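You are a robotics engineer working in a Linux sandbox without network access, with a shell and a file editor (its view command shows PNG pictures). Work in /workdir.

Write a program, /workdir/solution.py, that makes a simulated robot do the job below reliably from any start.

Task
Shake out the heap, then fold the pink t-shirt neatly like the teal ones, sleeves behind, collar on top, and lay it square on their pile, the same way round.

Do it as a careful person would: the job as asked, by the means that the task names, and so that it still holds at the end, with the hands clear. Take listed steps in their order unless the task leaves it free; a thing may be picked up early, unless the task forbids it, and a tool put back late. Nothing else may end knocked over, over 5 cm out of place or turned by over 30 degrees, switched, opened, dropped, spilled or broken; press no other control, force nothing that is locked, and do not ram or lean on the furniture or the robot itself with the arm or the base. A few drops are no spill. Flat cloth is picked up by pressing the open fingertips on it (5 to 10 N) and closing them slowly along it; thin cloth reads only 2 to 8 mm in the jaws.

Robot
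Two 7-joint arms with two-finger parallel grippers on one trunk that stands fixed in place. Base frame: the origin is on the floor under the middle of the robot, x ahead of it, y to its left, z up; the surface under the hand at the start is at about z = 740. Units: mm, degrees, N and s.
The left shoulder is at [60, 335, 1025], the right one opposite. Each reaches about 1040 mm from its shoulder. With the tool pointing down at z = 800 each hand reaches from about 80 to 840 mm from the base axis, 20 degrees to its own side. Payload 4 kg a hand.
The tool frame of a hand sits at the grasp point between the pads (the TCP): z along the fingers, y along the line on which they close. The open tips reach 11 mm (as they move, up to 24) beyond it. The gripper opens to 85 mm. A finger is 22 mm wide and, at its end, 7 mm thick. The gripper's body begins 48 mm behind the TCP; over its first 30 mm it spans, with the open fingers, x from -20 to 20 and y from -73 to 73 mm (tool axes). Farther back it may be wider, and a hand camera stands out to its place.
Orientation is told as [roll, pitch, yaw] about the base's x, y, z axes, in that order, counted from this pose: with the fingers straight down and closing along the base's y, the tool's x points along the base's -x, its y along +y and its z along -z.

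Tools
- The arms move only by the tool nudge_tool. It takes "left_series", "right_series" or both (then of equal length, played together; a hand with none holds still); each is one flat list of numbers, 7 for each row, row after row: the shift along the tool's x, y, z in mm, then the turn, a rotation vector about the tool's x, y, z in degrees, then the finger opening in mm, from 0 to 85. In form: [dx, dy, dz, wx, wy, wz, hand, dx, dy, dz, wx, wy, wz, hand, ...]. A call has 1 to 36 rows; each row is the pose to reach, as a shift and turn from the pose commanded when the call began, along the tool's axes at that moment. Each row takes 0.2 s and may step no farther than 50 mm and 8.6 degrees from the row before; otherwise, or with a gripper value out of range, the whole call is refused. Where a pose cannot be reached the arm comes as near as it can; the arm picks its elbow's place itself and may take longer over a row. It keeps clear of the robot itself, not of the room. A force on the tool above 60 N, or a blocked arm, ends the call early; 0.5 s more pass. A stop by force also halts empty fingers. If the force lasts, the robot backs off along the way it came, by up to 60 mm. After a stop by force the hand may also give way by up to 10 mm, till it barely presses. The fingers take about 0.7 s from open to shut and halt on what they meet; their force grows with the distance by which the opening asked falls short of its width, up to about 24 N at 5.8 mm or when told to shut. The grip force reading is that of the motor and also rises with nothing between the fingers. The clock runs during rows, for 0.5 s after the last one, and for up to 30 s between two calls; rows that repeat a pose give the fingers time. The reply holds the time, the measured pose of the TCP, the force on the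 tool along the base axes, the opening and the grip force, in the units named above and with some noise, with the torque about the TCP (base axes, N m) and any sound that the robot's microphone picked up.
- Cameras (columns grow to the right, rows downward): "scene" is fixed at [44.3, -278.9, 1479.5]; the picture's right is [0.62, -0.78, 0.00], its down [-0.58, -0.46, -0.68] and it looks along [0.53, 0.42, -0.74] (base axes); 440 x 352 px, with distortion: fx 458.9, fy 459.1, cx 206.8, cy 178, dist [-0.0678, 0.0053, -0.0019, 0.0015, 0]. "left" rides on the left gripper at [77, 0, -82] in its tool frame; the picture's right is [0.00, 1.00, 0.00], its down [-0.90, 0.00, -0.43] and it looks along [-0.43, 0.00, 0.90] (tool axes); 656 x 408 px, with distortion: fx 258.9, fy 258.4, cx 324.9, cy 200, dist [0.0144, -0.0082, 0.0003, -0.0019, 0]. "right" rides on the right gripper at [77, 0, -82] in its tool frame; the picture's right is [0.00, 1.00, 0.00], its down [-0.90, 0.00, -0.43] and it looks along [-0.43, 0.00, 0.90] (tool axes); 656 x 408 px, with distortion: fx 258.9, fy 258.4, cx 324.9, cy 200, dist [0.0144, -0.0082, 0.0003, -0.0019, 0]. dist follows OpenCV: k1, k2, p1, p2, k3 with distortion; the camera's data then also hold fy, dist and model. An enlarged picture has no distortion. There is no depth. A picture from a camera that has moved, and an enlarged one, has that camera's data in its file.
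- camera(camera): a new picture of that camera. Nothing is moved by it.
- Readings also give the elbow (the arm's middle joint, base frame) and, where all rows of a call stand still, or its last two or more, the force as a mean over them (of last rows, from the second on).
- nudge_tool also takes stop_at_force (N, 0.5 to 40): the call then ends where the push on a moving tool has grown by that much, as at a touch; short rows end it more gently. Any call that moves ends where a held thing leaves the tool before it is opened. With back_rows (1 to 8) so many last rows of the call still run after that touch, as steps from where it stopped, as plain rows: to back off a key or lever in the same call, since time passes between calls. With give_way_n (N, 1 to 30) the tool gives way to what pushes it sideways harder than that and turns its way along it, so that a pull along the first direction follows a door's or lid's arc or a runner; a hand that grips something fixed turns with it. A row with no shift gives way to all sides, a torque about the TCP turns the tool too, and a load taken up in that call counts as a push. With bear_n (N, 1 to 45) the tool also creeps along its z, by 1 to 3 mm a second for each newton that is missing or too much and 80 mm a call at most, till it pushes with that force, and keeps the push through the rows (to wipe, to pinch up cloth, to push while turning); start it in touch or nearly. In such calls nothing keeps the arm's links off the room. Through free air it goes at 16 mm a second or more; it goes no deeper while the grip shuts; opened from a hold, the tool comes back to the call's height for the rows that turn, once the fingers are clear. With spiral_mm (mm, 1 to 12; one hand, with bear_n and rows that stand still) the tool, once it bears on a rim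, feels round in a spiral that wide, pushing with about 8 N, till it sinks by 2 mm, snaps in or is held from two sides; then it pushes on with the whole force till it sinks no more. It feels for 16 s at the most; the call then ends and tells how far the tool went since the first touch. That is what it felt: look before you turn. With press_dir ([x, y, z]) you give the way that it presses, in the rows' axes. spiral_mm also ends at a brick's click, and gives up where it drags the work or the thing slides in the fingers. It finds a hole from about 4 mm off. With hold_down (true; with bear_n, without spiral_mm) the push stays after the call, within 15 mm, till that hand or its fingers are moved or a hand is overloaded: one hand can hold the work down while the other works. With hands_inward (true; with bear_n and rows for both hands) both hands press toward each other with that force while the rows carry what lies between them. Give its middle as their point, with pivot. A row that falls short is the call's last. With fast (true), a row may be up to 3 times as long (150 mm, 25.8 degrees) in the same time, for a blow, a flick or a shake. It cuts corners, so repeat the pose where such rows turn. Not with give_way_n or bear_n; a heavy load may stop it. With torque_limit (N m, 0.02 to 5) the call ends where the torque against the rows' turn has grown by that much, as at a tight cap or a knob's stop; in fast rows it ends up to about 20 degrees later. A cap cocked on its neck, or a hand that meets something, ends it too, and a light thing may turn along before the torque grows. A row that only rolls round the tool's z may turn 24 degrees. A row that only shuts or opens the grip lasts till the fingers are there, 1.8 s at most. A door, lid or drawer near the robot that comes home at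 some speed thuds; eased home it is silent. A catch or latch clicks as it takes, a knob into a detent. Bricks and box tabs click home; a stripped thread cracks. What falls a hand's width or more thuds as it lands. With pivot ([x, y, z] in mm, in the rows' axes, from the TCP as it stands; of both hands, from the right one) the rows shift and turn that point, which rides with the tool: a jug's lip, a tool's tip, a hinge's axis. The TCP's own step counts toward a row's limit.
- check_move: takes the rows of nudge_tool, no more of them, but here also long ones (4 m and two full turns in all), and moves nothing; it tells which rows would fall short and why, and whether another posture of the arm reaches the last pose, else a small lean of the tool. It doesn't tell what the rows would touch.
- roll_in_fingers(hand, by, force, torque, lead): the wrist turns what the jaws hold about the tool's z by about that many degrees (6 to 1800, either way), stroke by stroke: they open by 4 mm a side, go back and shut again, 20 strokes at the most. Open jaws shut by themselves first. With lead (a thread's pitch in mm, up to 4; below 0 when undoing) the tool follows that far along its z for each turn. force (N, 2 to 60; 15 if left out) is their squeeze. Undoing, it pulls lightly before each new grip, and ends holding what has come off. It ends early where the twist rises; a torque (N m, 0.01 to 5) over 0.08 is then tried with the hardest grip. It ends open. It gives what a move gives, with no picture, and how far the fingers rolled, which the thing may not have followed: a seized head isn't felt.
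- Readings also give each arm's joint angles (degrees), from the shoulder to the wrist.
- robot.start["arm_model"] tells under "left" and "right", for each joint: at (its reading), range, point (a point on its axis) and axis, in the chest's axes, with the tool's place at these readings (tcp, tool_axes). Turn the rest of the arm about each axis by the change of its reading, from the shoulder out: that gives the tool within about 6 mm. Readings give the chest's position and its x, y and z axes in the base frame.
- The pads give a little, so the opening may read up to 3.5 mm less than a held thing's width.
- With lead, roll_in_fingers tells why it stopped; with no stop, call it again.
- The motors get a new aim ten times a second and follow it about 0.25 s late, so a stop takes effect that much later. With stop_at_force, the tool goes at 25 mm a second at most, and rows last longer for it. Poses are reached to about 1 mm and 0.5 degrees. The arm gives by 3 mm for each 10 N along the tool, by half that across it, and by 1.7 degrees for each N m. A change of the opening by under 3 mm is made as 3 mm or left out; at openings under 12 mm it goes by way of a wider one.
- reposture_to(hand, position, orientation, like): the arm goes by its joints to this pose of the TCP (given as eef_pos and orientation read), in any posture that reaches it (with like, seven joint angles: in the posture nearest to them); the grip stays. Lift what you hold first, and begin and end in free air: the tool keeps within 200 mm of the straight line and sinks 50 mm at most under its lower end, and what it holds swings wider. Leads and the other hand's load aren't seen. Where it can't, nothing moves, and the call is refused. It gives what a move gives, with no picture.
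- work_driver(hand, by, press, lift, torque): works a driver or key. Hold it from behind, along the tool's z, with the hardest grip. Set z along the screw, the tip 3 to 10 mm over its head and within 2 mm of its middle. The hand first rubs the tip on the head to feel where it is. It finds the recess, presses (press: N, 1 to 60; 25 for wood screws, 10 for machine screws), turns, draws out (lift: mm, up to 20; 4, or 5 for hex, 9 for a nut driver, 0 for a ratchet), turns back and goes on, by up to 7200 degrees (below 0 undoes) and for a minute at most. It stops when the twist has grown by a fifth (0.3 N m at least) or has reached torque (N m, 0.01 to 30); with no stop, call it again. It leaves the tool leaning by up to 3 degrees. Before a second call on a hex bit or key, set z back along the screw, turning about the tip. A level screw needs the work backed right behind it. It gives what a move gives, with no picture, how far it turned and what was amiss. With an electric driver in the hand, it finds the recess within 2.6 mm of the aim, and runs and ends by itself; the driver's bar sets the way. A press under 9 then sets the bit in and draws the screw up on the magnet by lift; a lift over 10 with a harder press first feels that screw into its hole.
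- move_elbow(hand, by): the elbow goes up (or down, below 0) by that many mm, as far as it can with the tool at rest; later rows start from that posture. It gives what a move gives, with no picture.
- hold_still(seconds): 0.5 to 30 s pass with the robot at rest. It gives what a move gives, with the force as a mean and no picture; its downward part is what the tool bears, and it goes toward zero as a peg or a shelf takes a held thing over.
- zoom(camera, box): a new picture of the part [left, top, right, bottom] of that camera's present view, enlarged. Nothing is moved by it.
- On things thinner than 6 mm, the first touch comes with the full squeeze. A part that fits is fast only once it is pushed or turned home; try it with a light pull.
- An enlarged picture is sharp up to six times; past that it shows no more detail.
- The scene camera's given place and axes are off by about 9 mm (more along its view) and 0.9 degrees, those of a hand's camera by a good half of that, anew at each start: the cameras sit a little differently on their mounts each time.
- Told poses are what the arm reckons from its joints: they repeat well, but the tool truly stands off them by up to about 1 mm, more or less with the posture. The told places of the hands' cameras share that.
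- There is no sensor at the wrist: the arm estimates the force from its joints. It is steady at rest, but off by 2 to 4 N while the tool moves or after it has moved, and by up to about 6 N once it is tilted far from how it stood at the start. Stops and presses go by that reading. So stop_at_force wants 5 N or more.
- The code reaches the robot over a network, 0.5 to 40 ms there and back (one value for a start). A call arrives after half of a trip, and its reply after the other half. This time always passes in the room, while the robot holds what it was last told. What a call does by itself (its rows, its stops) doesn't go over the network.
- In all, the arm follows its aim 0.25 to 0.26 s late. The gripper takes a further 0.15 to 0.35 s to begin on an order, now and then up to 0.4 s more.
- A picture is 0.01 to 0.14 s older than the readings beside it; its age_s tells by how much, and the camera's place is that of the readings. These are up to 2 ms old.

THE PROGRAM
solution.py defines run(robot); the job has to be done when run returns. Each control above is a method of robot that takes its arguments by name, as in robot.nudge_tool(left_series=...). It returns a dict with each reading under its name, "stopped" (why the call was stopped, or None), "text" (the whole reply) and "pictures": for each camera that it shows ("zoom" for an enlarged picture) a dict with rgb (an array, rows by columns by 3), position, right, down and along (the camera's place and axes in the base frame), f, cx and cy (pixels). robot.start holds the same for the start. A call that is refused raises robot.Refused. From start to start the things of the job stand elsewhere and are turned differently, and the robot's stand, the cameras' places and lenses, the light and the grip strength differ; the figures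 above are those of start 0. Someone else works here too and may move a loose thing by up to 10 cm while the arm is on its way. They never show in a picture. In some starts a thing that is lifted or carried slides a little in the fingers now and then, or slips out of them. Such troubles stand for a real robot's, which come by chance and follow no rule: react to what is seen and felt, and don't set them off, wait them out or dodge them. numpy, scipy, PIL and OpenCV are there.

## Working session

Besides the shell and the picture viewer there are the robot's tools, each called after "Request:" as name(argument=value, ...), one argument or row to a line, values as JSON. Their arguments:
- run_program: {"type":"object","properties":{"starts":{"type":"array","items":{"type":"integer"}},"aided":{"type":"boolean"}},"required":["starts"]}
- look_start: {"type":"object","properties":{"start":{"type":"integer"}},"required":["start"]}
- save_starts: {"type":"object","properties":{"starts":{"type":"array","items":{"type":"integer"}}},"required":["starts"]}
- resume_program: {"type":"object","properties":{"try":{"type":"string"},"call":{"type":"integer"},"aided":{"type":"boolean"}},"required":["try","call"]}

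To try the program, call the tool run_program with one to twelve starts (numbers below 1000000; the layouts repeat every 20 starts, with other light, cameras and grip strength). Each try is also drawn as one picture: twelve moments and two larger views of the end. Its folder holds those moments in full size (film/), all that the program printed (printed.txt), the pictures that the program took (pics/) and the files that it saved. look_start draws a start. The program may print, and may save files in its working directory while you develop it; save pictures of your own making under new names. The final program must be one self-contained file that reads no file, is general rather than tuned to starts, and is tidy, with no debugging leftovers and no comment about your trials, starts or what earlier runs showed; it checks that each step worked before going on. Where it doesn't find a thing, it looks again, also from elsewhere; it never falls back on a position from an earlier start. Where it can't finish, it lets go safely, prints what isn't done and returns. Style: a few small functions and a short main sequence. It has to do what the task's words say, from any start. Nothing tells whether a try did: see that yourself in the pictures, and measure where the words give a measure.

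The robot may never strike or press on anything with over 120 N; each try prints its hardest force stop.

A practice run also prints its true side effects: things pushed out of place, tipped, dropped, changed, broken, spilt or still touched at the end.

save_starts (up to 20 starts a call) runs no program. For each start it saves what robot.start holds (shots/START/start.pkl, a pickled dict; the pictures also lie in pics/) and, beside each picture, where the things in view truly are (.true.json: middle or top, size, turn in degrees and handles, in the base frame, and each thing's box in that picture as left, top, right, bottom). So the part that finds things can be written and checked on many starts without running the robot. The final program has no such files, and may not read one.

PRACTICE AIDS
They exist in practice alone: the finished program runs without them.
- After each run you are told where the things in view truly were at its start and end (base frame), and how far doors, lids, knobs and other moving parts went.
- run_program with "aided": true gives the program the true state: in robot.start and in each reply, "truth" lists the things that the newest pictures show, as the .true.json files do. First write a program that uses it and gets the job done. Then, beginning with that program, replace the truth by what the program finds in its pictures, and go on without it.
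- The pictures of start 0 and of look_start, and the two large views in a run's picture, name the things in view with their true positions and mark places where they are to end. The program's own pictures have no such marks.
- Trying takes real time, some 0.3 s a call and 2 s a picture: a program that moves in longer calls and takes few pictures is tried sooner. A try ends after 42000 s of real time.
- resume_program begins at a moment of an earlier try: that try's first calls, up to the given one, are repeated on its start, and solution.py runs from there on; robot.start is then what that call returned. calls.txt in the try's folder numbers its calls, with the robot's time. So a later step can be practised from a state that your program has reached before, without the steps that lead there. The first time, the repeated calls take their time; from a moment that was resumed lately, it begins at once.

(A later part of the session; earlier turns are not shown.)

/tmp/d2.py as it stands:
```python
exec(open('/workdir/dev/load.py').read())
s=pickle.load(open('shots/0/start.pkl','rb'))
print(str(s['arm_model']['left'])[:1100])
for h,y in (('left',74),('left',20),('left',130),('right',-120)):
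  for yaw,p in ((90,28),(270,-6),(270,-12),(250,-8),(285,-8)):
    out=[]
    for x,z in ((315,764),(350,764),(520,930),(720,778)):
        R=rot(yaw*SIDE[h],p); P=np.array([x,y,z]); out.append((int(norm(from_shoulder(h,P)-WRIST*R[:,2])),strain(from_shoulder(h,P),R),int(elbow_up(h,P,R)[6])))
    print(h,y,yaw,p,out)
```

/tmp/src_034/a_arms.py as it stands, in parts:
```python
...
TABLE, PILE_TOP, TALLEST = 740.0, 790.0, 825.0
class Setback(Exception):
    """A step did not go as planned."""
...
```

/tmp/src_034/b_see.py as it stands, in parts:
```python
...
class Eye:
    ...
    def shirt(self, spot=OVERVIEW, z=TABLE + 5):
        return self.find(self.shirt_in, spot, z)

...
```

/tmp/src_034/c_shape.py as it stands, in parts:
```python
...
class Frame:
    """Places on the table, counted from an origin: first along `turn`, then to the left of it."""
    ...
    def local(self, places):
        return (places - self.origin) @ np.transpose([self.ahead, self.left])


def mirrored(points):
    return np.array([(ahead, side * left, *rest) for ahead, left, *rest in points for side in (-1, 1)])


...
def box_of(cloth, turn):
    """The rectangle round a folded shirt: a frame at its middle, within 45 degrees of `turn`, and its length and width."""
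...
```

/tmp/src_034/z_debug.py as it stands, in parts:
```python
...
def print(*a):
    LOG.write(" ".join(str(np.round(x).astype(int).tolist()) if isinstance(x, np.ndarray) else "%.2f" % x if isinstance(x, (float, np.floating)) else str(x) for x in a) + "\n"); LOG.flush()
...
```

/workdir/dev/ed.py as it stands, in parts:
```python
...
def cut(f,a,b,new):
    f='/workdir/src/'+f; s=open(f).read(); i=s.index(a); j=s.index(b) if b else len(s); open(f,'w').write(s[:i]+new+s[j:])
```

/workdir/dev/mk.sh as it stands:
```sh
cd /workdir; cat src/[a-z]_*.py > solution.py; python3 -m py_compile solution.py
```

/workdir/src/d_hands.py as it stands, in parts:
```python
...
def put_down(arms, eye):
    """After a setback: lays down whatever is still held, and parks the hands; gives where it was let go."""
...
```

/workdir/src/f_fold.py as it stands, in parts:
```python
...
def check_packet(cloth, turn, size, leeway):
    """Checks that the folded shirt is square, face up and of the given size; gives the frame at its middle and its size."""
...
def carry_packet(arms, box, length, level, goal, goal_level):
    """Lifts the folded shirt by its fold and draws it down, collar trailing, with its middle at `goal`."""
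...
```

```bash
cd /workdir && cat src/f_fold.py src/g_main.py src/z_debug.py
```

```text
# ---------------------------------------------------------------- folding and stacking

SPRING_BACK = np.array([2, 7])  # how far a side's crease opens again as the shirt is carried, at the hem and at the sleeve


def turn_over(arms, moves):
    """Carries the held edge over a peak and lets it slide out, one hand after the other if the arms come too close.

    moves is {hand: (shift, height at the end, tilt of the jaws)}.
    """
    keys = [{} for _ in range(19)]
    for h, (shift, height, tilt) in moves.items():
        (yaw, pitch, roll), length, way = arms.pose[h][3:6], norm(shift), np.append(unit(shift), 0)
        tip, last_roll = arms.pose[h][:3] + 24 * arms.axes[h][:, 2], -tilt * np.sign(arms.axes[h][:, 1] @ way)
        swing, peak = wrapped(2 * (yaw + 90 - heading(shift))) / 2, max(length / 2, 68)
        path = [(peak * t ** 1.4, (peak - 4) * t, 0, t) for t in np.linspace(0, 1, 7)[1:]]
        path += [(peak + (length - peak) * t, peak - 4 + (height + 4 - peak) * t, 0, 1) for t in np.linspace(0, 1, 7)[1:]]
        path += [(length + on, height + up, 22, 1) for on, up in ((0.5, 1), (1, 2), (3, 4), (16, 14), (32, 42), (30, 72))]
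        for key, (on, up, grip, turned) in zip(keys, path + [(length / 3, 120, 22, 0)]):
            angles = dict(yaw=yaw - 1.6 * swing * min(on / length, 1), pitch=pitch, roll=roll + turned * (last_roll - roll))
            p = tip + on * way + [0, 0, up] - 24 * rot(**angles)[:, 2]
            key[h] = at(p, p[2], grip=grip, **angles)
    try:
        arms.go(*keys[:12], step=49)
    except NoRoom:
        first, second = moves
        arms.go({second: keys[5][second]})
        arms.go(*[{first: key[first]} for key in keys[11:-1]], step=49)
        park(arms, [first])
        keys = [{second: key[second]} for key in keys]
        arms.go(*keys[6:12], step=49)
    with suppress(NoRoom):
        arms.go(*keys[12:], step=49)


def fold_side(arms, eye, cloth, frame, side, crease, height):
    """Folds one side with its sleeve onto the back; crease is its distance from the middle, at the hem and at the sleeve."""
    outward, tip = side * frame.left, sleeve_tip(cloth, frame, side)
    near, far = HANDS if outward[1] > 0 else HANDS[::-1]
    edges = {far: (55, to_edge(cloth, frame((55, 0)), outward) - 22), near: (tip[0], tip[1] - 24)}
    grips = with_stances(eye, {h: (frame((along, side * out)), outward) for h, (along, out) in edges.items()}, 42, 72, 270)
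    scoop(arms, grips, 42)
    extra = {far: 5, near: norm(tip - SLEEVE_TIP) / 2}
    shifts = {h: (2 * (aim - abs(frame.local(grips[h][0])[1])) - extra[h]) * outward for h, aim in zip((far, near), crease)}
    turn_over(arms, {far: (shifts[far], 15, 20), near: (shifts[near], height, 0)})


def check_sides(eye, frame, folded, width, slack):
    """Looks at the shirt again and checks its creases; gives its view, its frame and how far out each crease strays."""
    cloth = eye.shirt(frame((300, 0)))
    points = np.array([p for p in pattern(*BODY) if all(side * p[1] < width / 2 - 15 for side in folded)])
    frame, misfit = fit_outline(cloth.depth, points, [frame])
    strays = [np.array([to_edge(cloth, frame((along, 0)), side * frame.left) for along in range(30, 390, 25)]) - width / 2
              for side in folded]
    print("NOTE sides", misfit, np.ravel(strays) + width / 2)
    if misfit > 0.45 or any(abs(stray + 6).max() > 22 + slack for stray in strays):
        raise Setback("a side did not fold straight")
    return cloth, frame, [SPRING_BACK + [stray[:5].mean(), stray[-6:].mean()] for stray in strays]


def side_by_side(frame, along, half_width, stance):
    """Two grips on the near edge of the cloth in a frame; stance is {hand: (yaw in that frame, pitch)}."""
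    return {h: (frame((along, SIDE[h] * half_width)), -frame.ahead, frame.turn + yaw, pitch) for h, (yaw, pitch) in stance.items()}


def across_strip(cloth, frame, along):
    """The middle of the folded strip at `along`, and half of its width there."""
    left, right = (to_edge(cloth, frame((along, 0)), side * frame.left) for side in (1, -1))
    return frame((along, (left - right) / 2)), (left + right) / 2


def fold_in_half(arms, cloth, frame):
    """Lays the shoulders on the hem, which brings the collar on top; gives the frame at the packet's middle."""
    along = 200 + to_edge(cloth, frame((200, 0)), frame.ahead) - 44
    (shoulders, half_width), (hem, _) = across_strip(cloth, frame, along), across_strip(cloth, frame, 30)
    turn = wrapped(frame.turn + 180)
    scoop(arms, side_by_side(Frame(shoulders, turn), 0, half_width - 23, dict(left=(270, -8), right=(-270, -8))), 62, 4)
    turn_over(arms, {h: (hem - 31 * frame.ahead - shoulders, 18, 0) for h in HANDS})
    return Frame(hem + 55 * frame.ahead, turn)


def check_packet(cloth, turn, size, leeway):
    """Checks that the folded shirt is square, face up and of the given size; gives the frame at its middle and its size."""
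    box, own_size = box_of(cloth, turn)
    print("NOTE packet", box.origin, box.turn, own_size, size, sticking_out(cloth, box, own_size), cloth.area / own_size.prod())
    if (not cloth.face_up or any(abs(own_size - size) > leeway) or cloth.area < 0.89 * own_size.prod()
            or sticking_out(cloth, box, own_size) > 0.65 * np.min(leeway)):
        raise Setback("the shirt is not folded neatly")
    return box, own_size


def fold(arms, eye, cloth, frame, size, slack):
    """Folds the flat shirt to the given size, the second side making up for the first; gives the packet's frame."""
    folded, strays = [], []
    for _ in range(6):
        try:
            if len(folded) == 2:
                return fold_in_half(arms, cloth, frame)
            side, height = (-1, 24) if folded else (1, 18)
            fold_side(arms, eye, cloth, frame, side, size[1] / 2 - SPRING_BACK - 0.5 * sum(strays), height)
            folded.append(side)
        except Missed as why:
            print("While folding:", why)
            put_down(arms, eye)
        cloth, frame, strays = check_sides(eye, frame, folded, size[1], slack)
    raise Setback("the jaws keep missing the shirt")


def carry_packet(arms, box, length, level, goal, goal_level):
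    """Lifts the folded shirt by its fold and draws it down, collar trailing, with its middle at `goal`."""
    def over(frame, ahead, z):
        return {h: at(frame(held[h] + (ahead, 0)), z, yaw=frame.turn + stance[h][0], roll=0) for h in HANDS}

    stance = dict(left=(270, -8), right=(-90, 36))
    scoop(arms, side_by_side(box, 42 - length / 2, 58, stance), 70, 8, level)
    held = {h: box.local(arms.pose[h][:2]) for h in HANDS}
    arms.go(*[over(box, ahead, level + z) for ahead, z in ((20, 120), (70, 200), (110, 280))])
    arms.go(over(goal, 230, PILE_TOP + 245))
    arms.go(*[over(goal, ahead, goal_level + z) for ahead, z in ((215, 195), (125, 170), (50, 115), (7, 62), (-5, 43))])
    let_go(arms, HANDS, -goal.ahead, 35)


def stack(arms, eye, packet, pile, size, slack):
    """Lays the folded shirt square on the pile; where it comes to lie askew, takes it off and tries again."""
    for tries_left in (2, 1, 0):
        pile, _ = box_of(eye.pile(pile.origin), pile.turn)
        packet, own_size = check_packet(eye.shirt(packet.origin, TABLE + 12), packet.turn, size, np.add((28, 19), slack))
        try:
            carry_packet(arms, packet, own_size[0], TABLE, pile, PILE_TOP)
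        except Missed as why:
            print("While stacking:", why)
            put_down(arms, eye)
            continue
        placed, own_size = check_packet(eye.shirt(pile.origin, PILE_TOP + 10), pile.turn, size, 19 + slack)
        corners = pile.local(placed(mirrored([(1, 1), (-1, 1)]) * own_size / 2))
        print("NOTE placed", pile.origin, pile.turn, pile.local(placed.origin), placed.turn - pile.turn, abs(abs(corners) - size / 2).max(), eye.pile_shows)
        if abs(abs(corners) - size / 2).max() < 20 + slack and not eye.pile_shows:
            return
        if tries_left:
            packet = Frame((540, packet.origin[1]), packet.turn)
            carry_packet(arms, placed, own_size[0], PILE_TOP + 3, packet, TABLE)
    raise Setback("the shirt does not lie square on the pile")


def run(robot):
    arms = Arms(robot)
    eye, pile = Eye(arms), None
    for slack in (0, 0, 1, 2, 4):
        try:
            if pile is None:
                eye.calibrate()
                pile, size = box_of(eye.pile(OVERVIEW + [0, 330]), 0)
                size += SHADED_RIM
            cloth, frame = shake_out(arms, eye)
            packet = fold(arms, eye, cloth, frame, size, slack)
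            stack(arms, eye, packet, pile, size, slack)
            print("Done: the shirt lies folded on the pile.")
            return
        except Setback as why:
            print("Setback:", why)
            put_down(arms, eye)
    print("Not done: the shirt does not lie neatly folded on the pile.")


import time, pickle
LOG = open("log.txt", "w")
def print(*a):
    LOG.write(" ".join(str(np.round(x).astype(int).tolist()) if isinstance(x, np.ndarray) else "%.2f" % x if isinstance(x, (float, np.floating)) else str(x) for x in a) + "\n"); LOG.flush()
ints = lambda v: [int(round(x)) for x in v]


class Spy:
    def __init__(self, robot):
        self.r, self.start, self.Refused, self.clock, self.n = robot, robot.start, robot.Refused, robot.start["clock"], 0
        self.truth, self.pics, self.things = None, {}, {}
        self.note(robot.start)

    def note(self, r):
        for t in r.get("truth", []):
            self.things[t["name"] + (str(int(t["centre"][2] > 770)) if "teal" in t["name"] else "")] = t
            if t["name"].startswith("pink"): self.truth = t

    def __getattr__(self, name):
        def call(**k):
            t0 = time.time(); self.n += 1
            try:
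                r = getattr(self.r, name)(**k)
            except self.Refused as e:
                print("  #%d" % self.n, name, "REFUSED", str(e)[:200]); self.n -= 1; raise
            self.note(r)
            if name in ("camera", "zoom"): self.pics[name] = list(r["pictures"].values())[0]
            hs = [h for h in HANDS if h + "_series" in k or k.get("hand") == h]
            odd = [l[:170] for l in r["text"].split("\n") if "reach" in l or "sound" in l or "hear" in l]
            if hs:
                print("  #%d" % self.n, name[:3], "t%.0f+%.1f" % (r["clock"], r["clock"] - self.clock), "real%.0f" % (time.time() - t0), ("STOP " + r["stopped"][:110]) if r["stopped"] else "", *odd,
                      *["%s%s w%.1f F%s e%d q7=%d" % (h[0], ints(r[h + "_eef_pos"]), r[h + "_gripper_width"], ints(r[h + "_ft_force"]), r[h + "_elbow"][1], r[h + "_joint angles"][6]) for h in hs])
            self.clock = r.get("clock", self.clock)
            return r
        return call


NLOOK = [0]
_find = Eye.find
def find(self, pick, spot, z):
    c = _find(self, pick, spot, z); spy = self.arms.robot; NLOOK[0] += 1; t = spy.truth
    pickle.dump(dict(wide=spy.pics["camera"], zoom=spy.pics["zoom"], error=self.error, truth=t, things=spy.things, z=z, pile=pick == self.pile_in,
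                     taken=np.packbits(self.taken)), open("look%d.pkl" % NLOOK[0], "wb"))
    fix = lambda p: {**p, "position": p["position"] + image_plane(p) @ self.error}
    im, zm = from_above(fix(spy.pics["camera"]), z), from_above(fix(spy.pics["zoom"]), z)
    im = np.where(zm.min(-1, keepdims=True) > 12, zm, im)
    im = np.clip(im * (160 / np.median(im[c.mask].max(-1))), 0, 255).astype(np.uint8)
    im[abs(self.room) < 1.1] = (255, 0, 0)
    if t and spy.start.get("truth"):
        for k, p in enumerate(t["own_corners"] + [t["neck"]]):
            cv2.putText(im, "HhSsN"[k], (int(CORNER[1] - p[1]) - 7, int(CORNER[0] - p[0]) + 7), 0, 0.6, (255, 255, 0), 1)
        cv2.putText(im, "%.2f" % t["lies_open"], (400, 160), 0, 1.0, (255, 255, 0), 2)
        print("LOOK", NLOOK[0], "area", c.area // 1000, "motif", c.motif.sum(), "open", t["lies_open"], [ints(p) for p in t["own_corners"] + [t["neck"]]], [ints(p[:2]) for p in t["corners"]], t["top_z"])
    else:
        print("LOOK", NLOOK[0], "area", c.area // 1000, "motif", c.motif.sum())
    SHOWN[:] = [im]; show([])
    return c
Eye.find = find
_take = take_hold
NHOLD, LIMIT = [0], 26
class Enough(Exception): pass
def take_hold(*a):
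    NHOLD[0] += 1
    if NHOLD[0] > LIMIT: raise Enough
    h = _take(*a); print("HOLD", h); return h
_shake = shake_between_hands
def shake_between_hands(*a):
    w = _shake(*a); print("WIDTH x", w[0]); return w
SHOWN = []
def show(marks):
    im = SHOWN[0]
    for p, n in marks:
        a, b = (tuple(int(v) for v in (CORNER - q)[::-1]) for q in (p, p + 46 * n))
        cv2.line(im, a, b, (0, 255, 255), 3); cv2.circle(im, a, 5, (0, 255, 255), -1)
    cv2.imwrite("look%d.png" % NLOOK[0], im[100:760, 100:1120, ::-1])
_scoop = scoop
def scoop(arms, grips, *a, **k):
    print("SCOOP", *[x for h, g in grips.items() for x in (h, g[0], int(heading(g[1])), ints(g[2:]))])
    if SHOWN: show([g[:2] for g in grips.values()])
    return _scoop(arms, grips, *a, **k)
_with = with_stances
def with_stances(eye, grips, *a):
    try:
        return _with(eye, grips, *a)
    except NoRoom:
        print("NOTE noroom", *[g[0] for g in grips.values()]); raise
_pluck = pluck
def pluck(arms, p):
    print("NOTE pluck", p); _pluck(arms, p)
_brush = brush
def brush(arms, eye, a, b):
    print("NOTE br" + ("C" if abs((b - a)[0]) > abs((b - a)[1]) else "L" if b[1] > a[1] else "R") + "    ", a, b)
    show([(a, (b - a) / 46)]); _brush(arms, eye, a, b)
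NPEEK = [0]
def peek(arms):
    NPEEK[0] += 1
    ims = [cv2.resize(arms.robot.zoom(camera=h, box=[190, 130, 470, 340])["pictures"]["zoom"]["rgb"], (360, 270)) for h in HANDS]
    im = np.hstack(ims); cv2.imwrite("peek%d.png" % NPEEK[0], np.clip(im * (200 / np.percentile(im, 97)), 0, 255).astype(np.uint8)[..., ::-1])
def glance(arms):
    cv2.imwrite("glance%d.png" % NPEEK[0], arms.robot.camera(camera="scene")["pictures"]["scene"]["rgb"][..., ::-1])
_run = run
def run(robot):
    try:
        _run(Spy(robot))
    except Enough:
        print("NOTE enough")
    except Exception:
        import traceback; print(traceback.format_exc())
```

```bash
cd /workdir && cat dev/ed.py dev/d1.py dev/d2.py dev/tr.py dev/st.py && ls runs 2>/dev/null | tail -3; ls
```

```text
def sub(f,*pairs):
    f='/workdir/src/'+f; s=open(f).read()
    for a,b in pairs:
        assert a in s,(f,a); s=s.replace(a,b)
    open(f,'w').write(s)
def cut(f,a,b,new):
    f='/workdir/src/'+f; s=open(f).read(); i=s.index(a); j=s.index(b) if b else len(s); open(f,'w').write(s[:i]+new+s[j:])
exec(open('/workdir/dev/dry.py').read())
exec(open('/workdir/dev/layouts.py').read().split("if __name__")[0])
import time
_sc=scoop
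def scoop(a,g,*x,**k):
    if len(x)==1: print("   ",[(h,np.round(v[0]).astype(int).tolist(),round(v[2]),v[3]) for h,v in g.items()])
    _sc(a,g,*x,**k)
def setup(f):
    r=Dry([f]); a=Arms(r); e=Eye(a); e.error=r.L['error']; return r,a,e,e.shirt()
for d,k in (('018_start13',7),('018_start13',6),('018_start5',7),('018_start14',7),('018_start14',6),('018_start5',6)):
    r,a,e,c=setup(f'runs/{d}/look{k}.pkl'); f=frame_by_body(c)
    print(d,k,f.origin.round(),round(f.turn),[ready_to_fold(c,f,s) for s in range(5)])
    for side in (1,-1):
        try:
            t0=time.time(); fold_side(a,e,c,f,side,np.full(2,94.5),18); print('  ok',round(time.time()-t0,1))
        except Setback as w: print('  ',side,w)
    fold_in_half(a,c,f)
for s,T in L.items():
    P=T['teal1']
    G=Frame(P['centre'][:2],wrapped(P['yaw']+90)); print(s); carry_packet(a,Frame((640,-30),0),222,TABLE,G,PILE_TOP); carry_packet(a,G,222,PILE_TOP,Frame((540,-100),12),TABLE)
exec(open('/workdir/dev/dry.py').read())
import time
class Out(Exception): pass
_t=take_hold
def take_hold(*a):
    t0=time.time(); h=_t(*a); print(h[:2]+('(%.0fs)'%(time.time()-t0) if time.time()-t0>3 else ''),end=' '); return h
_pl=pluck
def pluck(*a): print('PLUCK',end=' '); _pl(*a)
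_f=Eye.find
def find(s,*a):
    if not s.arms.robot.files: raise Out
    return _f(s,*a)
Eye.find=find
_n=Dry.nudge_tool
Dry.nudge_tool=lambda s,bear_n=None,**k:_n(s,**k)
for d in runs(sys.argv[1]):
    fs=[f'{d}/look{k}.pkl' for k in range(1,40) if os.path.exists(f'{d}/look{k}.pkl')]
    fs=[f for f in fs if not pickle.load(open(f,'rb')).get('pile')]
    r=Dry(fs); a=Arms(r); e=Eye(a); e.error=r.L['error']; print(num(d),end=': ')
    try: shake_out(a,e); print('FLAT')
    except Out: print()
# true placement of the packet in the top teal shirt's frame
exec(open('/workdir/dev/load.py').read())
import re,pickle
for d in runs(sys.argv[1]):
    k=0;last=None
    for l in open(d+'/log.txt'):
        if m:=re.match(r'LOOK (\d+)',l): k=int(m[1])
        if l.startswith('NOTE placed'): last=k; line=l.strip()
    if not last: continue
    p=pickle.load(open(f'{d}/look{last}.pkl','rb')); t=p['truth']; top=[v for k,v in p['things'].items() if k.endswith('1')][0]
    if len(sys.argv)>2: print(t,top)
    f=Frame(top['centre'][:2],top['yaw']+90)
    print(num(d),'mid',f.local(np.array(t['centre'][:2])).round(),'corners',f.local(np.array(t['corners'])[:,:2]).round().astype(int).tolist(),'neck',f.local(np.array(t['neck'][:2])).round(),line[11:])
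import sys,glob,re
for d in sorted(glob.glob(f'/workdir/runs/{sys.argv[1]}_*'),key=lambda d:int(d.split('start')[-1])):
    out=[]
    for l in open(d+'/log.txt'):
        l=l.strip()
        if m:=re.match(r'LOOK (\d+) area (\d+) motif (\d+)(?: open ([\d.]+))?',l): out.append(f"|{m[1]}:{m[2]}{'u' if int(m[3])>300 else ''}")
        elif l.startswith('HOLD'): out.append(l[5:7])
        elif l.startswith('WIDTH'): out.append(str(int(float(l.split()[-1]))))
        elif l.startswith('NOTE sides'): v=eval(l[l.index('['):]); out.append(f'S{min(v)}-{max(v)}')
        elif l.startswith('NOTE packet'): v=re.findall(r'\[.*?\]',l); out.append('P'+v[1].replace(', ','x')[1:-1]+','+','.join(l.split()[-2:]))
        elif l.startswith('NOTE placed'): out.append('@'+l[l.rindex('['):].replace(', ',','))
        elif l.startswith('NOTE noroom'): out.append('nr') if out[-1]!='nr' else 0
        elif l.startswith('NOTE'): out.append(l[5:11])
        elif l.startswith(('While','Setback','Done','Not done')) or 'Error' in l: out.append('<'+re.sub(r'While (shaking out|letting go): |Setback: |stopped in |the ','',l)[:60]+'>')
    print(d.split('start')[-1]+':',' '.join(out))
034_start32
034_start38
034_start39
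__pycache__
dev
log.txt
pics
runs
shots
solution.py
src
start0
view
```

```bash
cd /workdir && python3 - <<'E'
exec(open('/workdir/dev/ed.py').read())
cut('f_fold.py','def stack(',None,'''def lies_square(eye, pile, size, slack):
    """Looks at the shirt on the pile; gives whether it lies square with the pile's edges, its frame and its length."""
    cloth = eye.shirt(pile.origin, PILE_TOP + 10)
    placed, own_size = check_packet(cloth, pile.turn, size, 19 + slack)
    corners = pile.local(placed(mirrored([(1, 1), (-1, 1)]) * own_size / 2))
    offset, overhang = abs(abs(corners) - size / 2).max(), (abs(pile.local(cloth.outline)) - size / 2).max()
    print("NOTE placed", pile.origin, pile.turn, pile.local(placed.origin), placed.turn - pile.turn, offset, overhang, eye.pile_shows)
    return offset < 20 + slack and overhang < 15 + 1.5 * slack and not eye.pile_shows, placed, own_size[0]


def stack(arms, eye, packet, pile, size, slack):
    """Lays the folded shirt square on the pile; where it comes to lie askew, takes it off and tries again."""
    for tries_left in (2, 1, 0):
        pile, _ = box_of(eye.pile(pile.origin), pile.turn)
        packet, own_size = check_packet(eye.shirt(packet.origin, TABLE + 12), packet.turn, size, np.add((28, 19), slack))
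        try:
            carry_packet(arms, packet, own_size[0], TABLE, pile, PILE_TOP)
        except Missed as why:
            print("While stacking:", why)
            put_down(arms, eye)
            continue
        square, placed, length = lies_square(eye, pile, size, slack)
        if square:
            return
        if tries_left:
            packet = Frame((540, packet.origin[1]), packet.turn)
            carry_packet(arms, placed, length, PILE_TOP + 3, packet, TABLE)
    raise Setback("the shirt does not lie square on the pile")
''')
E
sh dev/mk.sh && time python3 dev/d1.py 2>&1 | tail -60 && time python3 dev/d2.py 034; python3 dev/st.py 034
```

```text
018_start13 7 [730.  -8.] -176 [np.False_, np.False_, np.False_, np.False_, np.True_]
    [('left', [685, -153], 184, 30), ('right', [410, -258], -176, 6)]
  ok 0.1
    [('right', [665, 129], -176, 18), ('left', [427, 149], 194, 24)]
  ok 0.1
018_start13 6 [723.  -5.] -175 [np.True_, np.True_, np.True_, np.True_, np.True_]
    [('left', [679, -150], 185, 30), ('right', [405, -254], -175, 6)]
  ok 0.1
    [('right', [656, 129], -175, 18), ('left', [384, 151], 185, 6)]
  ok 0.1
018_start5 7 [737.   2.] 179 [np.False_, np.False_, np.True_, np.True_, np.True_]
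    [('left', [680, -141], 149, 18), ('right', [410, -205], -191, 6)]
  ok 0.1
    [('right', [684, 145], -181, 24), ('left', [438, 210], 179, 12)]
  ok 0.1
018_start14 7 [745. -19.] -178 [np.False_, np.False_, np.False_, np.False_, np.False_]
    [('left', [695, -162], 172, 30), ('right', [427, -205], -178, 12)]
  ok 0.1
    [('right', [684, 121], -178, 24), ('left', [423, 143], 182, 18)]
  ok 0.1
018_start14 6 [729. -28.] 179 [np.False_, np.True_, np.True_, np.True_, np.True_]
    [('left', [672, -169], 179, 30), ('right', [399, -252], -181, 6)]
  ok 0.1
    [('right', [675, 115], -181, 18), ('left', [413, 160], 179, 6)]
  ok 0.1
018_start5 6 [740.  49.] -173 [np.False_, np.False_, np.False_, np.False_, np.False_]
    [('left', [703, -93], 187, 24), ('right', [472, -169], -173, 24)]
  ok 0.1
    [('right', [668, 178], -173, 24), ('left', [421, 193], 187, 6)]
  ok 0.1
0
1
2
3
4
5
6
7
8
9
10
11
12
13
14
15
16
17
18
19
20: on ti he he he sh he he he ti he sh sh sh sh he ti ti PLUCK on on PLUCK on 
21: on ti on ti he tu he sh sh sh FLAT
23: on ti ti he sh sh sh FLAT
24: on on on on on ti he tu he sh sh sh FLAT
25: on ti he he sh sh sh he sh FLAT
26: on sh ti ti ti he sh sh sh FLAT
27: on ti he he he sh sh sh FLAT
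28: on ti on ti ti sh sh sh sh he sh sh sh he FLAT
31: on ti he sh sh sh FLAT
32: on ti he he sh sh sh sh he sh sh sh FLAT
38: on ti he sh he he sh sh he he sh tu he sh FLAT
39: on he sh sh sh sh he sh sh FLAT
20: |1:39 |2:30 on |3:59 ti 470 |4:66 he 295 |5:102u he 295 |6:105u he 296 |7:110u sh 221 |8:108 brC    |9:118 sh 217 |10:120 brL    |11:124 sh 247 |12:127 he 295 |13:132u sh 221 |14:127 sh 298 |15:140 sh 318 |16:147 |17:115 S93-103 |18:78 S81-98 |19:39 |20:39u P224x188,4.31,0.94 |21:41u P223x200,8.60,0.93 @[-3,-11] -6.50 27.55 False |22:39 |23:41u P219x204,9.39,0.93 |24:41u P222x202,7.76,0.92 @[-3,-2] -0.50 8.94 False <Done: shirt lies folded on pile.>
21: |1:39 |2:30 on |3:65 ti 470 |4:59 on |5:55 ti 470 |6:121u he 299 |7:148 tu 291 |8:86 he 295 |9:148u sh 219 |10:126 sh 308 |11:147 sh 338 |12:150 <a hand did not arrive> |13:118 on |14:53 ti 473 |15:77 he 295 |16:136u sh 211 |17:129 sh 278 |18:137 sh 308 |19:142 sh 308 |20:141 brL    |21:146 sh 338 |22:149 |23:114 S88-96 |24:82 S82-110 |25:39 |26:40u P221x193,4.86,0.96 |27:43u P225x210,10.61,0.92 @[1,-7] -3.00 21.41 False |28:39 |29:44u P220x223,13.90,0.90 <shirt is not folded neatly> |30:44u on |31:36 on |32:73u sh 217 |33:133 sh 298 |34:142 sh 318 |35:144 |36:115 S95-99 |37:82 S84-110 |38:39 |39:42u P229x196,3.04,0.96 |40:44u P224x213,12.99,0.94 <shirt is not folded neatly> |41:53u nr pluck  on |42:44u on |43:52 ti 475 |44:102 enough
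23: |1:39 |2:30 on |3:58 ti 470 |4:71u ti 287 |5:109 he 252 |6:128u sh 224 |7:130 sh 318 |8:147 sh 358 |9:152 |10:111 S80-86 |11:80 S78-107 |12:38 |13:41u P231x198,8.28,0.92 |14:42u P227x196,6.02,0.96 @[-4,1] 0.00 5.86 False <Done: shirt lies folded on pile.>
24: |1:36 |2:28 on |3:47u on |4:51 on |5:48 on |6:47 on |7:57u ti 470 |8:89u he 295 |9:134 tu 269 |10:78 he 295 |11:129u sh 219 |12:127 sh 318 |13:136 sh 358 |14:145 |15:110 S83-90 |16:74 S82-100 |17:36 |18:39u P221x183,1.53,0.97 |19:39u P218x192,9.82,0.95 @[-1,-4] -0.50 7.67 False <Done: shirt lies folded on pile.>
25: |1:37 |2:29 on |3:52 ti 442 |4:81 he 295 |5:122u he 295 |6:124u sh 220 |7:117 brC    |8:121 sh 278 |9:132 brC    |10:124 sh 297 |11:141 sh 358 |12:144 |13:114 S90-96 |14:79 S87-98 |15:38 |16:41u P222x197,5.48,0.95 |17:42u P219x200,6.91,0.96 @[-3,1] 1.00 9.91 False <Done: shirt lies folded on pile.>
26: |1:37 |2:29 on |3:49 sh 307 |4:87 ti 303 |5:98u on |6:55u ti 470 |7:72u he 295 |8:119u sh 222 |9:126 brC    |10:132 sh 318 |11:144 sh 358 |12:147 |13:111 S84-93 |14:74 S82-95 |15:37 |16:38u P226x179,4.58,0.95 |17:39u P221x188,10.18,0.94 @[-3,-5] -1.50 8.23 False <Done: shirt lies folded on pile.>
27: |1:38 |2:29 on |3:49u ti 470 |4:65u he 197 |5:86u he 218 |6:99u he 260 |7:111u sh 223 |8:113 brC    |9:118 sh 288 |10:139 sh 338 |11:148 |12:113 S88-95 |13:81 S90-101 |14:38 |15:41u P233x195,5.91,0.92 |16:42u P228x204,13.73,0.92 <shirt is not folded neatly> |17:51u nr pluck  on |18:39 on |19:72u ti 471 |20:83 sh 219 |21:134u tu 267 |22:90 he 276 |23:137u sh 219 |24:137 sh 318 |25:143 sh 318 |26:147 |27:111 S89-93 |28:80 S88-99 |29:38 |30:41u P219x195,6.32,0.96 |31:41u P221x197,5.65,0.96 @[-2,-6] -1.50 12.25 False <Done: shirt lies folded on pile.>
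28: |1:37 |2:28 on |3:58 ti 470 |4:64 nr on |5:57u ti 470 |6:101u ti 344 |7:123 sh 216 |8:127 sh 318 |9:132 sh 318 |10:137 sh 318 |11:137 brC    |12:138 brR    |13:138 he 295 |14:135u sh 219 |15:126 sh 298 |16:137 |17:106 S73-86 |18:72 S80-95 |19:36 |20:38u P226x183,6.99,0.92 |21:39u P221x185,5.51,0.96 @[1,3] 2.00 8.63 False <Done: shirt lies folded on pile.>
31: |1:38 |2:30 on |3:55 ti 432 |4:74 he 254 |5:113u sh 219 |6:125 sh 318 |7:143 sh 358 |8:148 |9:112 S84-90 |10:78 S81-103 |11:38 |12:39u P220x187,5.59,0.97 |13:41u P222x200,12.13,0.93 @[-3,-6] -3.50 17.46 False <Done: shirt lies folded on pile.>
32: |1:38 |2:29 on |3:57 ti 470 |4:67 he 295 |5:107 he 227 |6:115u sh 221 |7:120 brC    |8:124 sh 308 |9:129 brC    |10:131 sh 311 |11:134 sh 311 |12:135 he 295 |13:142u sh 219 |14:131 sh 318 |15:146 |16:111 S87-92 |17:78 S76-104 |18:37 |19:39u P220x184,2.65,0.97 |20:40u P222x193,6.13,0.94 @[-1,-2] -1.50 7.06 False <Done: shirt lies folded on pile.>
38: |1:37 |2:29 on |3:55 ti 470 |4:86 he 295 |5:122u sh 223 |6:110 brC    |7:105 he 295 |8:114u sh 221 |9:112 brC    |10:112 sh 190 |11:114 brR    |12:109 he 265 |13:130u sh 219 |14:119 sh 268 |15:133 sh 328 |16:143 |17:111 S83-91 |18:78 S85-110 |19:37 |20:40u P226x196,4.98,0.92 |21:40u P217x199,7.93,0.94 @[-3,-6] 0.00 11.89 False <Done: shirt lies folded on pile.>
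39: |1:37 |2:29 on |3:51 he 295 |4:124u sh 211 |5:116 sh 268 |6:129 sh 328 |7:135 sh 348 |8:139 he 295 |9:141u sh 219 |10:121 brC    |11:124 sh 279 |12:130 sh 318 |13:137 |14:106 S75-90 |15:76 S81-99 |16:37 |17:39u P224x188,6.15,0.94 |18:42u P221x201,5.41,0.96 @[-5,-2] 0.00 7.82 False <Done: shirt lies folded on pile.>
real	0m6.678s
user	0m6.713s
sys	0m0.266s

real	2m45.009s
user	2m43.081s
sys	0m4.396s
```

```bash
cd /workdir && sed -i 's/NHOLD, LIMIT = \[0\], 26/NHOLD, LIMIT = [0], 28/' src/z_debug.py && sh dev/mk.sh && rm -rf /tmp/src_035 && cp -r src /tmp/src_035 && df -h /workdir | tail -1
```

```text
/dev/vda        252G  5.4G   76G   7% /
```

Request:
run_program(
  starts=[40,41,42,49,50,51,52,53,54,55,56,57],
  aided=true,
)

```text
start 40: the program ran to its end; ended at 1472 s after 583 calls; force stops 0; side effects: none; picture: runs/035_start40/film.png
truly, at the start (base frame, mm): pink t-shirt middle [443.0, 0.0, 768.0], its own corners (two of the hem, then the upper outer ends) [[466.0, -62.0, 742.0], [518.0, 13.0, 742.0], [522.0, 54.0, 741.0], [403.0, -85.0, 741.0]], the middle of its top edge [401.0, 92.0, 742.0], 20% lying open; folded teal t-shirt middle [403.0, 333.0, 779.0], turned -85.0 degrees; folded teal t-shirt middle [415.0, 340.0, 758.0], turned -87.0 degrees; ironing pad middle [408.0, 338.0, 744.0], turned -86.0 degrees; washing tub middle [635.0, -333.0, 780.0], turned 172.0 degrees
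truly, at the end (base frame, mm): pink t-shirt middle [493.0, 11.0, 744.0], its own corners (two of the hem, then the upper outer ends) [[683.0, 209.0, 752.0], [748.0, -105.0, 743.0], [450.0, -158.0, 768.0], [350.0, 212.0, 759.0]], the middle of its top edge [304.0, -27.0, 743.0], 95% lying open; washing tub middle [635.0, -333.0, 780.0], turned 172.0 degrees

start 41: the program ran to its end; ended at 619 s after 241 calls; force stops 0; side effects: none; picture: runs/035_start41/film.png
truly, at the start (base frame, mm): pink t-shirt middle [440.0, -101.0, 768.0], its own corners (two of the hem, then the upper outer ends) [[450.0, -166.0, 742.0], [517.0, -103.0, 742.0], [530.0, -64.0, 741.0], [384.0, -175.0, 741.0]], the middle of its top edge [418.0, -1.0, 742.0], 21% lying open; folded teal t-shirt middle [417.0, 257.0, 779.0], turned -84.0 degrees; washing tub middle [674.0, -431.0, 780.0], turned 176.0 degrees; ironing pad middle [422.0, 262.0, 744.0], turned -86.0 degrees
truly, at the end (base frame, mm): pink t-shirt middle [408.0, 258.0, 802.0], its own corners (two of the hem, then the upper outer ends) [[482.0, 287.0, 799.0], [490.0, 229.0, 800.0], [462.0, 308.0, 806.0], [424.0, 294.0, 798.0]], the middle of its top edge [521.0, 271.0, 791.0], 28% lying open; washing tub middle [674.0, -431.0, 780.0], turned 176.0 degrees

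start 42: the program ran to its end; ended at 613 s after 240 calls; force stops 0; side effects: none; picture: runs/035_start42/film.png
truly, at the start (base frame, mm): pink t-shirt middle [533.0, -48.0, 768.0], its own corners (two of the hem, then the upper outer ends) [[493.0, -100.0, 742.0], [584.0, -105.0, 742.0], [620.0, -87.0, 741.0], [440.0, -58.0, 741.0]], the middle of its top edge [589.0, 37.0, 742.0], 20% lying open; folded teal t-shirt middle [461.0, 344.0, 779.0], turned -96.0 degrees; folded teal t-shirt middle [471.0, 342.0, 758.0], turned -98.0 degrees; ironing pad middle [466.0, 348.0, 744.0], turned -97.0 degrees
truly, at the end (base frame, mm): pink t-shirt middle [457.0, 343.0, 802.0], its own corners (two of the hem, then the upper outer ends) [[537.0, 358.0, 801.0], [532.0, 290.0, 801.0], [512.0, 376.0, 814.0], [483.0, 402.0, 799.0]], the middle of its top edge [569.0, 327.0, 791.0], 28% lying open

start 49: the program ran to its end; ended at 2014 s after 777 calls; force stops 0; side effects: none; picture: runs/035_start49/film.png
truly, at the start (base frame, mm): pink t-shirt middle [484.0, 19.0, 768.0], its own corners (two of the hem, then the upper outer ends) [[442.0, 69.0, 742.0], [417.0, -19.0, 742.0], [427.0, -58.0, 741.0], [493.0, 112.0, 741.0]], the middle of its top edge [555.0, -54.0, 742.0], 20% lying open; folded teal t-shirt middle [444.0, 331.0, 779.0], turned -120.0 degrees; folded teal t-shirt middle [453.0, 334.0, 758.0], turned -123.0 degrees; ironing pad middle [451.0, 333.0, 744.0], turned -122.0 degrees; washing tub middle [687.0, -342.0, 780.0], turned 178.0 degrees
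truly, at the end (base frame, mm): pink t-shirt middle [493.0, -1.0, 747.0], its own corners (two of the hem, then the upper outer ends) [[651.0, 133.0, 748.0], [733.0, -93.0, 751.0], [409.0, -174.0, 743.0], [398.0, 57.0, 753.0]], the middle of its top edge [323.0, -75.0, 742.0], 75% lying open; washing tub middle [687.0, -342.0, 780.0], turned 178.0 degrees

start 50: the program ran to its end; ended at 1011 s after 392 calls; force stops 0; side effects: none; picture: runs/035_start50/film.png
truly, at the start (base frame, mm): pink t-shirt middle [429.0, -90.0, 768.0], its own corners (two of the hem, then the upper outer ends) [[364.0, -98.0, 742.0], [424.0, -167.0, 742.0], [463.0, -180.0, 741.0], [357.0, -31.0, 741.0]], the middle of its top edge [529.0, -71.0, 742.0], 20% lying open; folded teal t-shirt middle [431.0, 280.0, 779.0], turned -99.0 degrees; folded teal t-shirt middle [441.0, 277.0, 758.0], turned -101.0 degrees; ironing pad middle [437.0, 284.0, 744.0], turned -100.0 degrees; washing tub middle [683.0, -444.0, 780.0], turned 179.0 degrees
truly, at the end (base frame, mm): pink t-shirt middle [423.0, 283.0, 803.0], its own corners (two of the hem, then the upper outer ends) [[504.0, 287.0, 798.0], [497.0, 235.0, 799.0], [486.0, 315.0, 810.0], [455.0, 338.0, 799.0]], the middle of its top edge [535.0, 266.0, 791.0], 27% lying open; washing tub middle [683.0, -444.0, 780.0], turned 179.0 degrees

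start 51: the program ran to its end; ended at 718 s after 284 calls; force stops 0; side effects: none; picture: runs/035_start51/film.png
truly, at the start (base frame, mm): pink t-shirt middle [536.0, -80.0, 768.0], its own corners (two of the hem, then the upper outer ends) [[502.0, -23.0, 742.0], [463.0, -106.0, 742.0], [466.0, -147.0, 741.0], [560.0, 10.0, 741.0]], the middle of its top edge [593.0, -164.0, 742.0], 20% lying open; washing tub middle [726.0, -444.0, 780.0], turned 175.0 degrees; folded teal t-shirt middle [497.0, 285.0, 779.0], turned -94.0 degrees; ironing pad middle [503.0, 289.0, 744.0], turned -96.0 degrees
truly, at the end (base frame, mm): pink t-shirt middle [490.0, 286.0, 802.0], its own corners (two of the hem, then the upper outer ends) [[567.0, 301.0, 802.0], [573.0, 250.0, 803.0], [544.0, 326.0, 812.0], [543.0, 345.0, 799.0]], the middle of its top edge [599.0, 269.0, 791.0], 27% lying open; washing tub middle [726.0, -444.0, 780.0], turned 175.0 degrees

start 52: the program ran to its end; ended at 646 s after 245 calls; force stops 0; side effects: none; picture: runs/035_start52/film.png
truly, at the start (base frame, mm): pink t-shirt middle [500.0, -94.0, 768.0], its own corners (two of the hem, then the upper outer ends) [[563.0, -113.0, 742.0], [535.0, -26.0, 742.0], [506.0, 2.0, 741.0], [542.0, -177.0, 741.0]], the middle of its top edge [401.0, -71.0, 742.0], 20% lying open; folded teal t-shirt middle [484.0, 264.0, 779.0], turned -79.0 degrees; folded teal t-shirt middle [495.0, 276.0, 758.0], turned -82.0 degrees; ironing pad middle [488.0, 270.0, 744.0], turned -81.0 degrees; washing tub middle [741.0, -437.0, 780.0], turned 170.0 degrees
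truly, at the end (base frame, mm): pink t-shirt middle [474.0, 264.0, 802.0], its own corners (two of the hem, then the upper outer ends) [[546.0, 318.0, 802.0], [563.0, 234.0, 799.0], [481.0, 269.0, 794.0], [485.0, 301.0, 804.0]], the middle of its top edge [585.0, 279.0, 791.0], 29% lying open; washing tub middle [741.0, -437.0, 780.0], turned 170.0 degrees

start 53: the program ran to its end; ended at 993 s after 387 calls; force stops 0; side effects: none; picture: runs/035_start53/film.png
truly, at the start (base frame, mm): pink t-shirt middle [481.0, -35.0, 768.0], its own corners (two of the hem, then the upper outer ends) [[420.0, -9.0, 742.0], [438.0, -99.0, 742.0], [465.0, -129.0, 741.0], [447.0, 52.0, 741.0]], the middle of its top edge [577.0, -68.0, 742.0], 20% lying open; folded teal t-shirt middle [404.0, 338.0, 779.0], turned -100.0 degrees; folded teal t-shirt middle [414.0, 336.0, 758.0], turned -102.0 degrees; ironing pad middle [410.0, 342.0, 744.0], turned -101.0 degrees
truly, at the end (base frame, mm): pink t-shirt middle [399.0, 344.0, 801.0], its own corners (two of the hem, then the upper outer ends) [[489.0, 360.0, 800.0], [471.0, 289.0, 799.0], [472.0, 361.0, 801.0], [443.0, 309.0, 794.0]], the middle of its top edge [511.0, 329.0, 791.0], 30% lying open; washing tub middle [707.0, -375.0, 780.0], turned -179.0 degrees

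start 54: the program ran to its end; ended at 957 s after 374 calls; force stops 0; side effects: none; picture: runs/035_start54/film.png
truly, at the start (base frame, mm): pink t-shirt middle [479.0, -41.0, 768.0], its own corners (two of the hem, then the upper outer ends) [[415.0, -53.0, 742.0], [480.0, -118.0, 742.0], [519.0, -128.0, 741.0], [403.0, 13.0, 741.0]], the middle of its top edge [578.0, -15.0, 742.0], 20% lying open; folded teal t-shirt middle [420.0, 350.0, 779.0], turned -88.0 degrees; folded teal t-shirt middle [430.0, 355.0, 758.0], turned -91.0 degrees; ironing pad middle [425.0, 355.0, 744.0], turned -90.0 degrees; washing tub middle [727.0, -384.0, 780.0], turned -174.0 degrees
truly, at the end (base frame, mm): pink t-shirt middle [409.0, 360.0, 803.0], its own corners (two of the hem, then the upper outer ends) [[495.0, 392.0, 801.0], [491.0, 314.0, 799.0], [475.0, 339.0, 796.0], [409.0, 432.0, 803.0]], the middle of its top edge [524.0, 358.0, 791.0], 29% lying open; washing tub middle [727.0, -384.0, 780.0], turned -174.0 degrees

start 55: the program ran to its end; ended at 672 s after 260 calls; force stops 0; side effects: none; picture: runs/035_start55/film.png
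truly, at the start (base frame, mm): pink t-shirt middle [447.0, -48.0, 768.0], its own corners (two of the hem, then the upper outer ends) [[494.0, -93.0, 742.0], [509.0, -3.0, 742.0], [495.0, 35.0, 741.0], [448.0, -141.0, 741.0]], the middle of its top edge [369.0, 17.0, 742.0], 20% lying open; folded teal t-shirt middle [456.0, 294.0, 779.0], turned -123.0 degrees; folded teal t-shirt middle [464.0, 297.0, 758.0], turned -125.0 degrees; ironing pad middle [462.0, 295.0, 744.0], turned -124.0 degrees; washing tub middle [698.0, -400.0, 780.0], turned -180.0 degrees
truly, at the end (base frame, mm): pink t-shirt middle [452.0, 303.0, 802.0], its own corners (two of the hem, then the upper outer ends) [[533.0, 279.0, 799.0], [504.0, 247.0, 799.0], [527.0, 317.0, 807.0], [486.0, 264.0, 797.0]], the middle of its top edge [547.0, 238.0, 791.0], 28% lying open; washing tub middle [698.0, -400.0, 780.0], turned -180.0 degrees

start 56: the program ran to its end; ended at 566 s after 224 calls; force stops 0; side effects: none; picture: runs/035_start56/film.png
truly, at the start (base frame, mm): pink t-shirt middle [430.0, -44.0, 768.0], its own corners (two of the hem, then the upper outer ends) [[373.0, -77.0, 742.0], [456.0, -117.0, 742.0], [496.0, -114.0, 741.0], [340.0, -19.0, 741.0]], the middle of its top edge [515.0, 13.0, 742.0], 20% lying open; folded teal t-shirt middle [411.0, 373.0, 779.0], turned -92.0 degrees; folded teal t-shirt middle [421.0, 374.0, 758.0], turned -95.0 degrees; ironing pad middle [416.0, 377.0, 744.0], turned -93.0 degrees
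truly, at the end (base frame, mm): pink t-shirt middle [407.0, 373.0, 802.0], its own corners (two of the hem, then the upper outer ends) [[475.0, 377.0, 795.0], [487.0, 327.0, 798.0], [476.0, 397.0, 806.0], [447.0, 396.0, 798.0]], the middle of its top edge [514.0, 362.0, 791.0], 28% lying open; washing tub middle [683.0, -395.0, 780.0], turned -178.0 degrees

start 57: the program ran to its end; ended at 1072 s after 424 calls; force stops 0; side effects: none; picture: runs/035_start57/film.png
truly, at the start (base frame, mm): pink t-shirt middle [499.0, -33.0, 768.0], its own corners (two of the hem, then the upper outer ends) [[545.0, 13.0, 742.0], [455.0, 31.0, 742.0], [417.0, 18.0, 741.0], [592.0, -35.0, 741.0]], the middle of its top edge [431.0, -109.0, 742.0], 20% lying open; folded teal t-shirt middle [475.0, 361.0, 779.0], turned -108.0 degrees; folded teal t-shirt middle [484.0, 363.0, 758.0], turned -111.0 degrees; ironing pad middle [481.0, 364.0, 744.0], turned -109.0 degrees; washing tub middle [711.0, -373.0, 780.0], turned -178.0 degrees
truly, at the end (base frame, mm): pink t-shirt middle [470.0, 357.0, 802.0], its own corners (two of the hem, then the upper outer ends) [[563.0, 359.0, 799.0], [549.0, 298.0, 800.0], [530.0, 370.0, 810.0], [501.0, 376.0, 806.0]], the middle of its top edge [570.0, 319.0, 792.0], 28% lying open; washing tub middle [711.0, -373.0, 780.0], turned -178.0 degrees
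```

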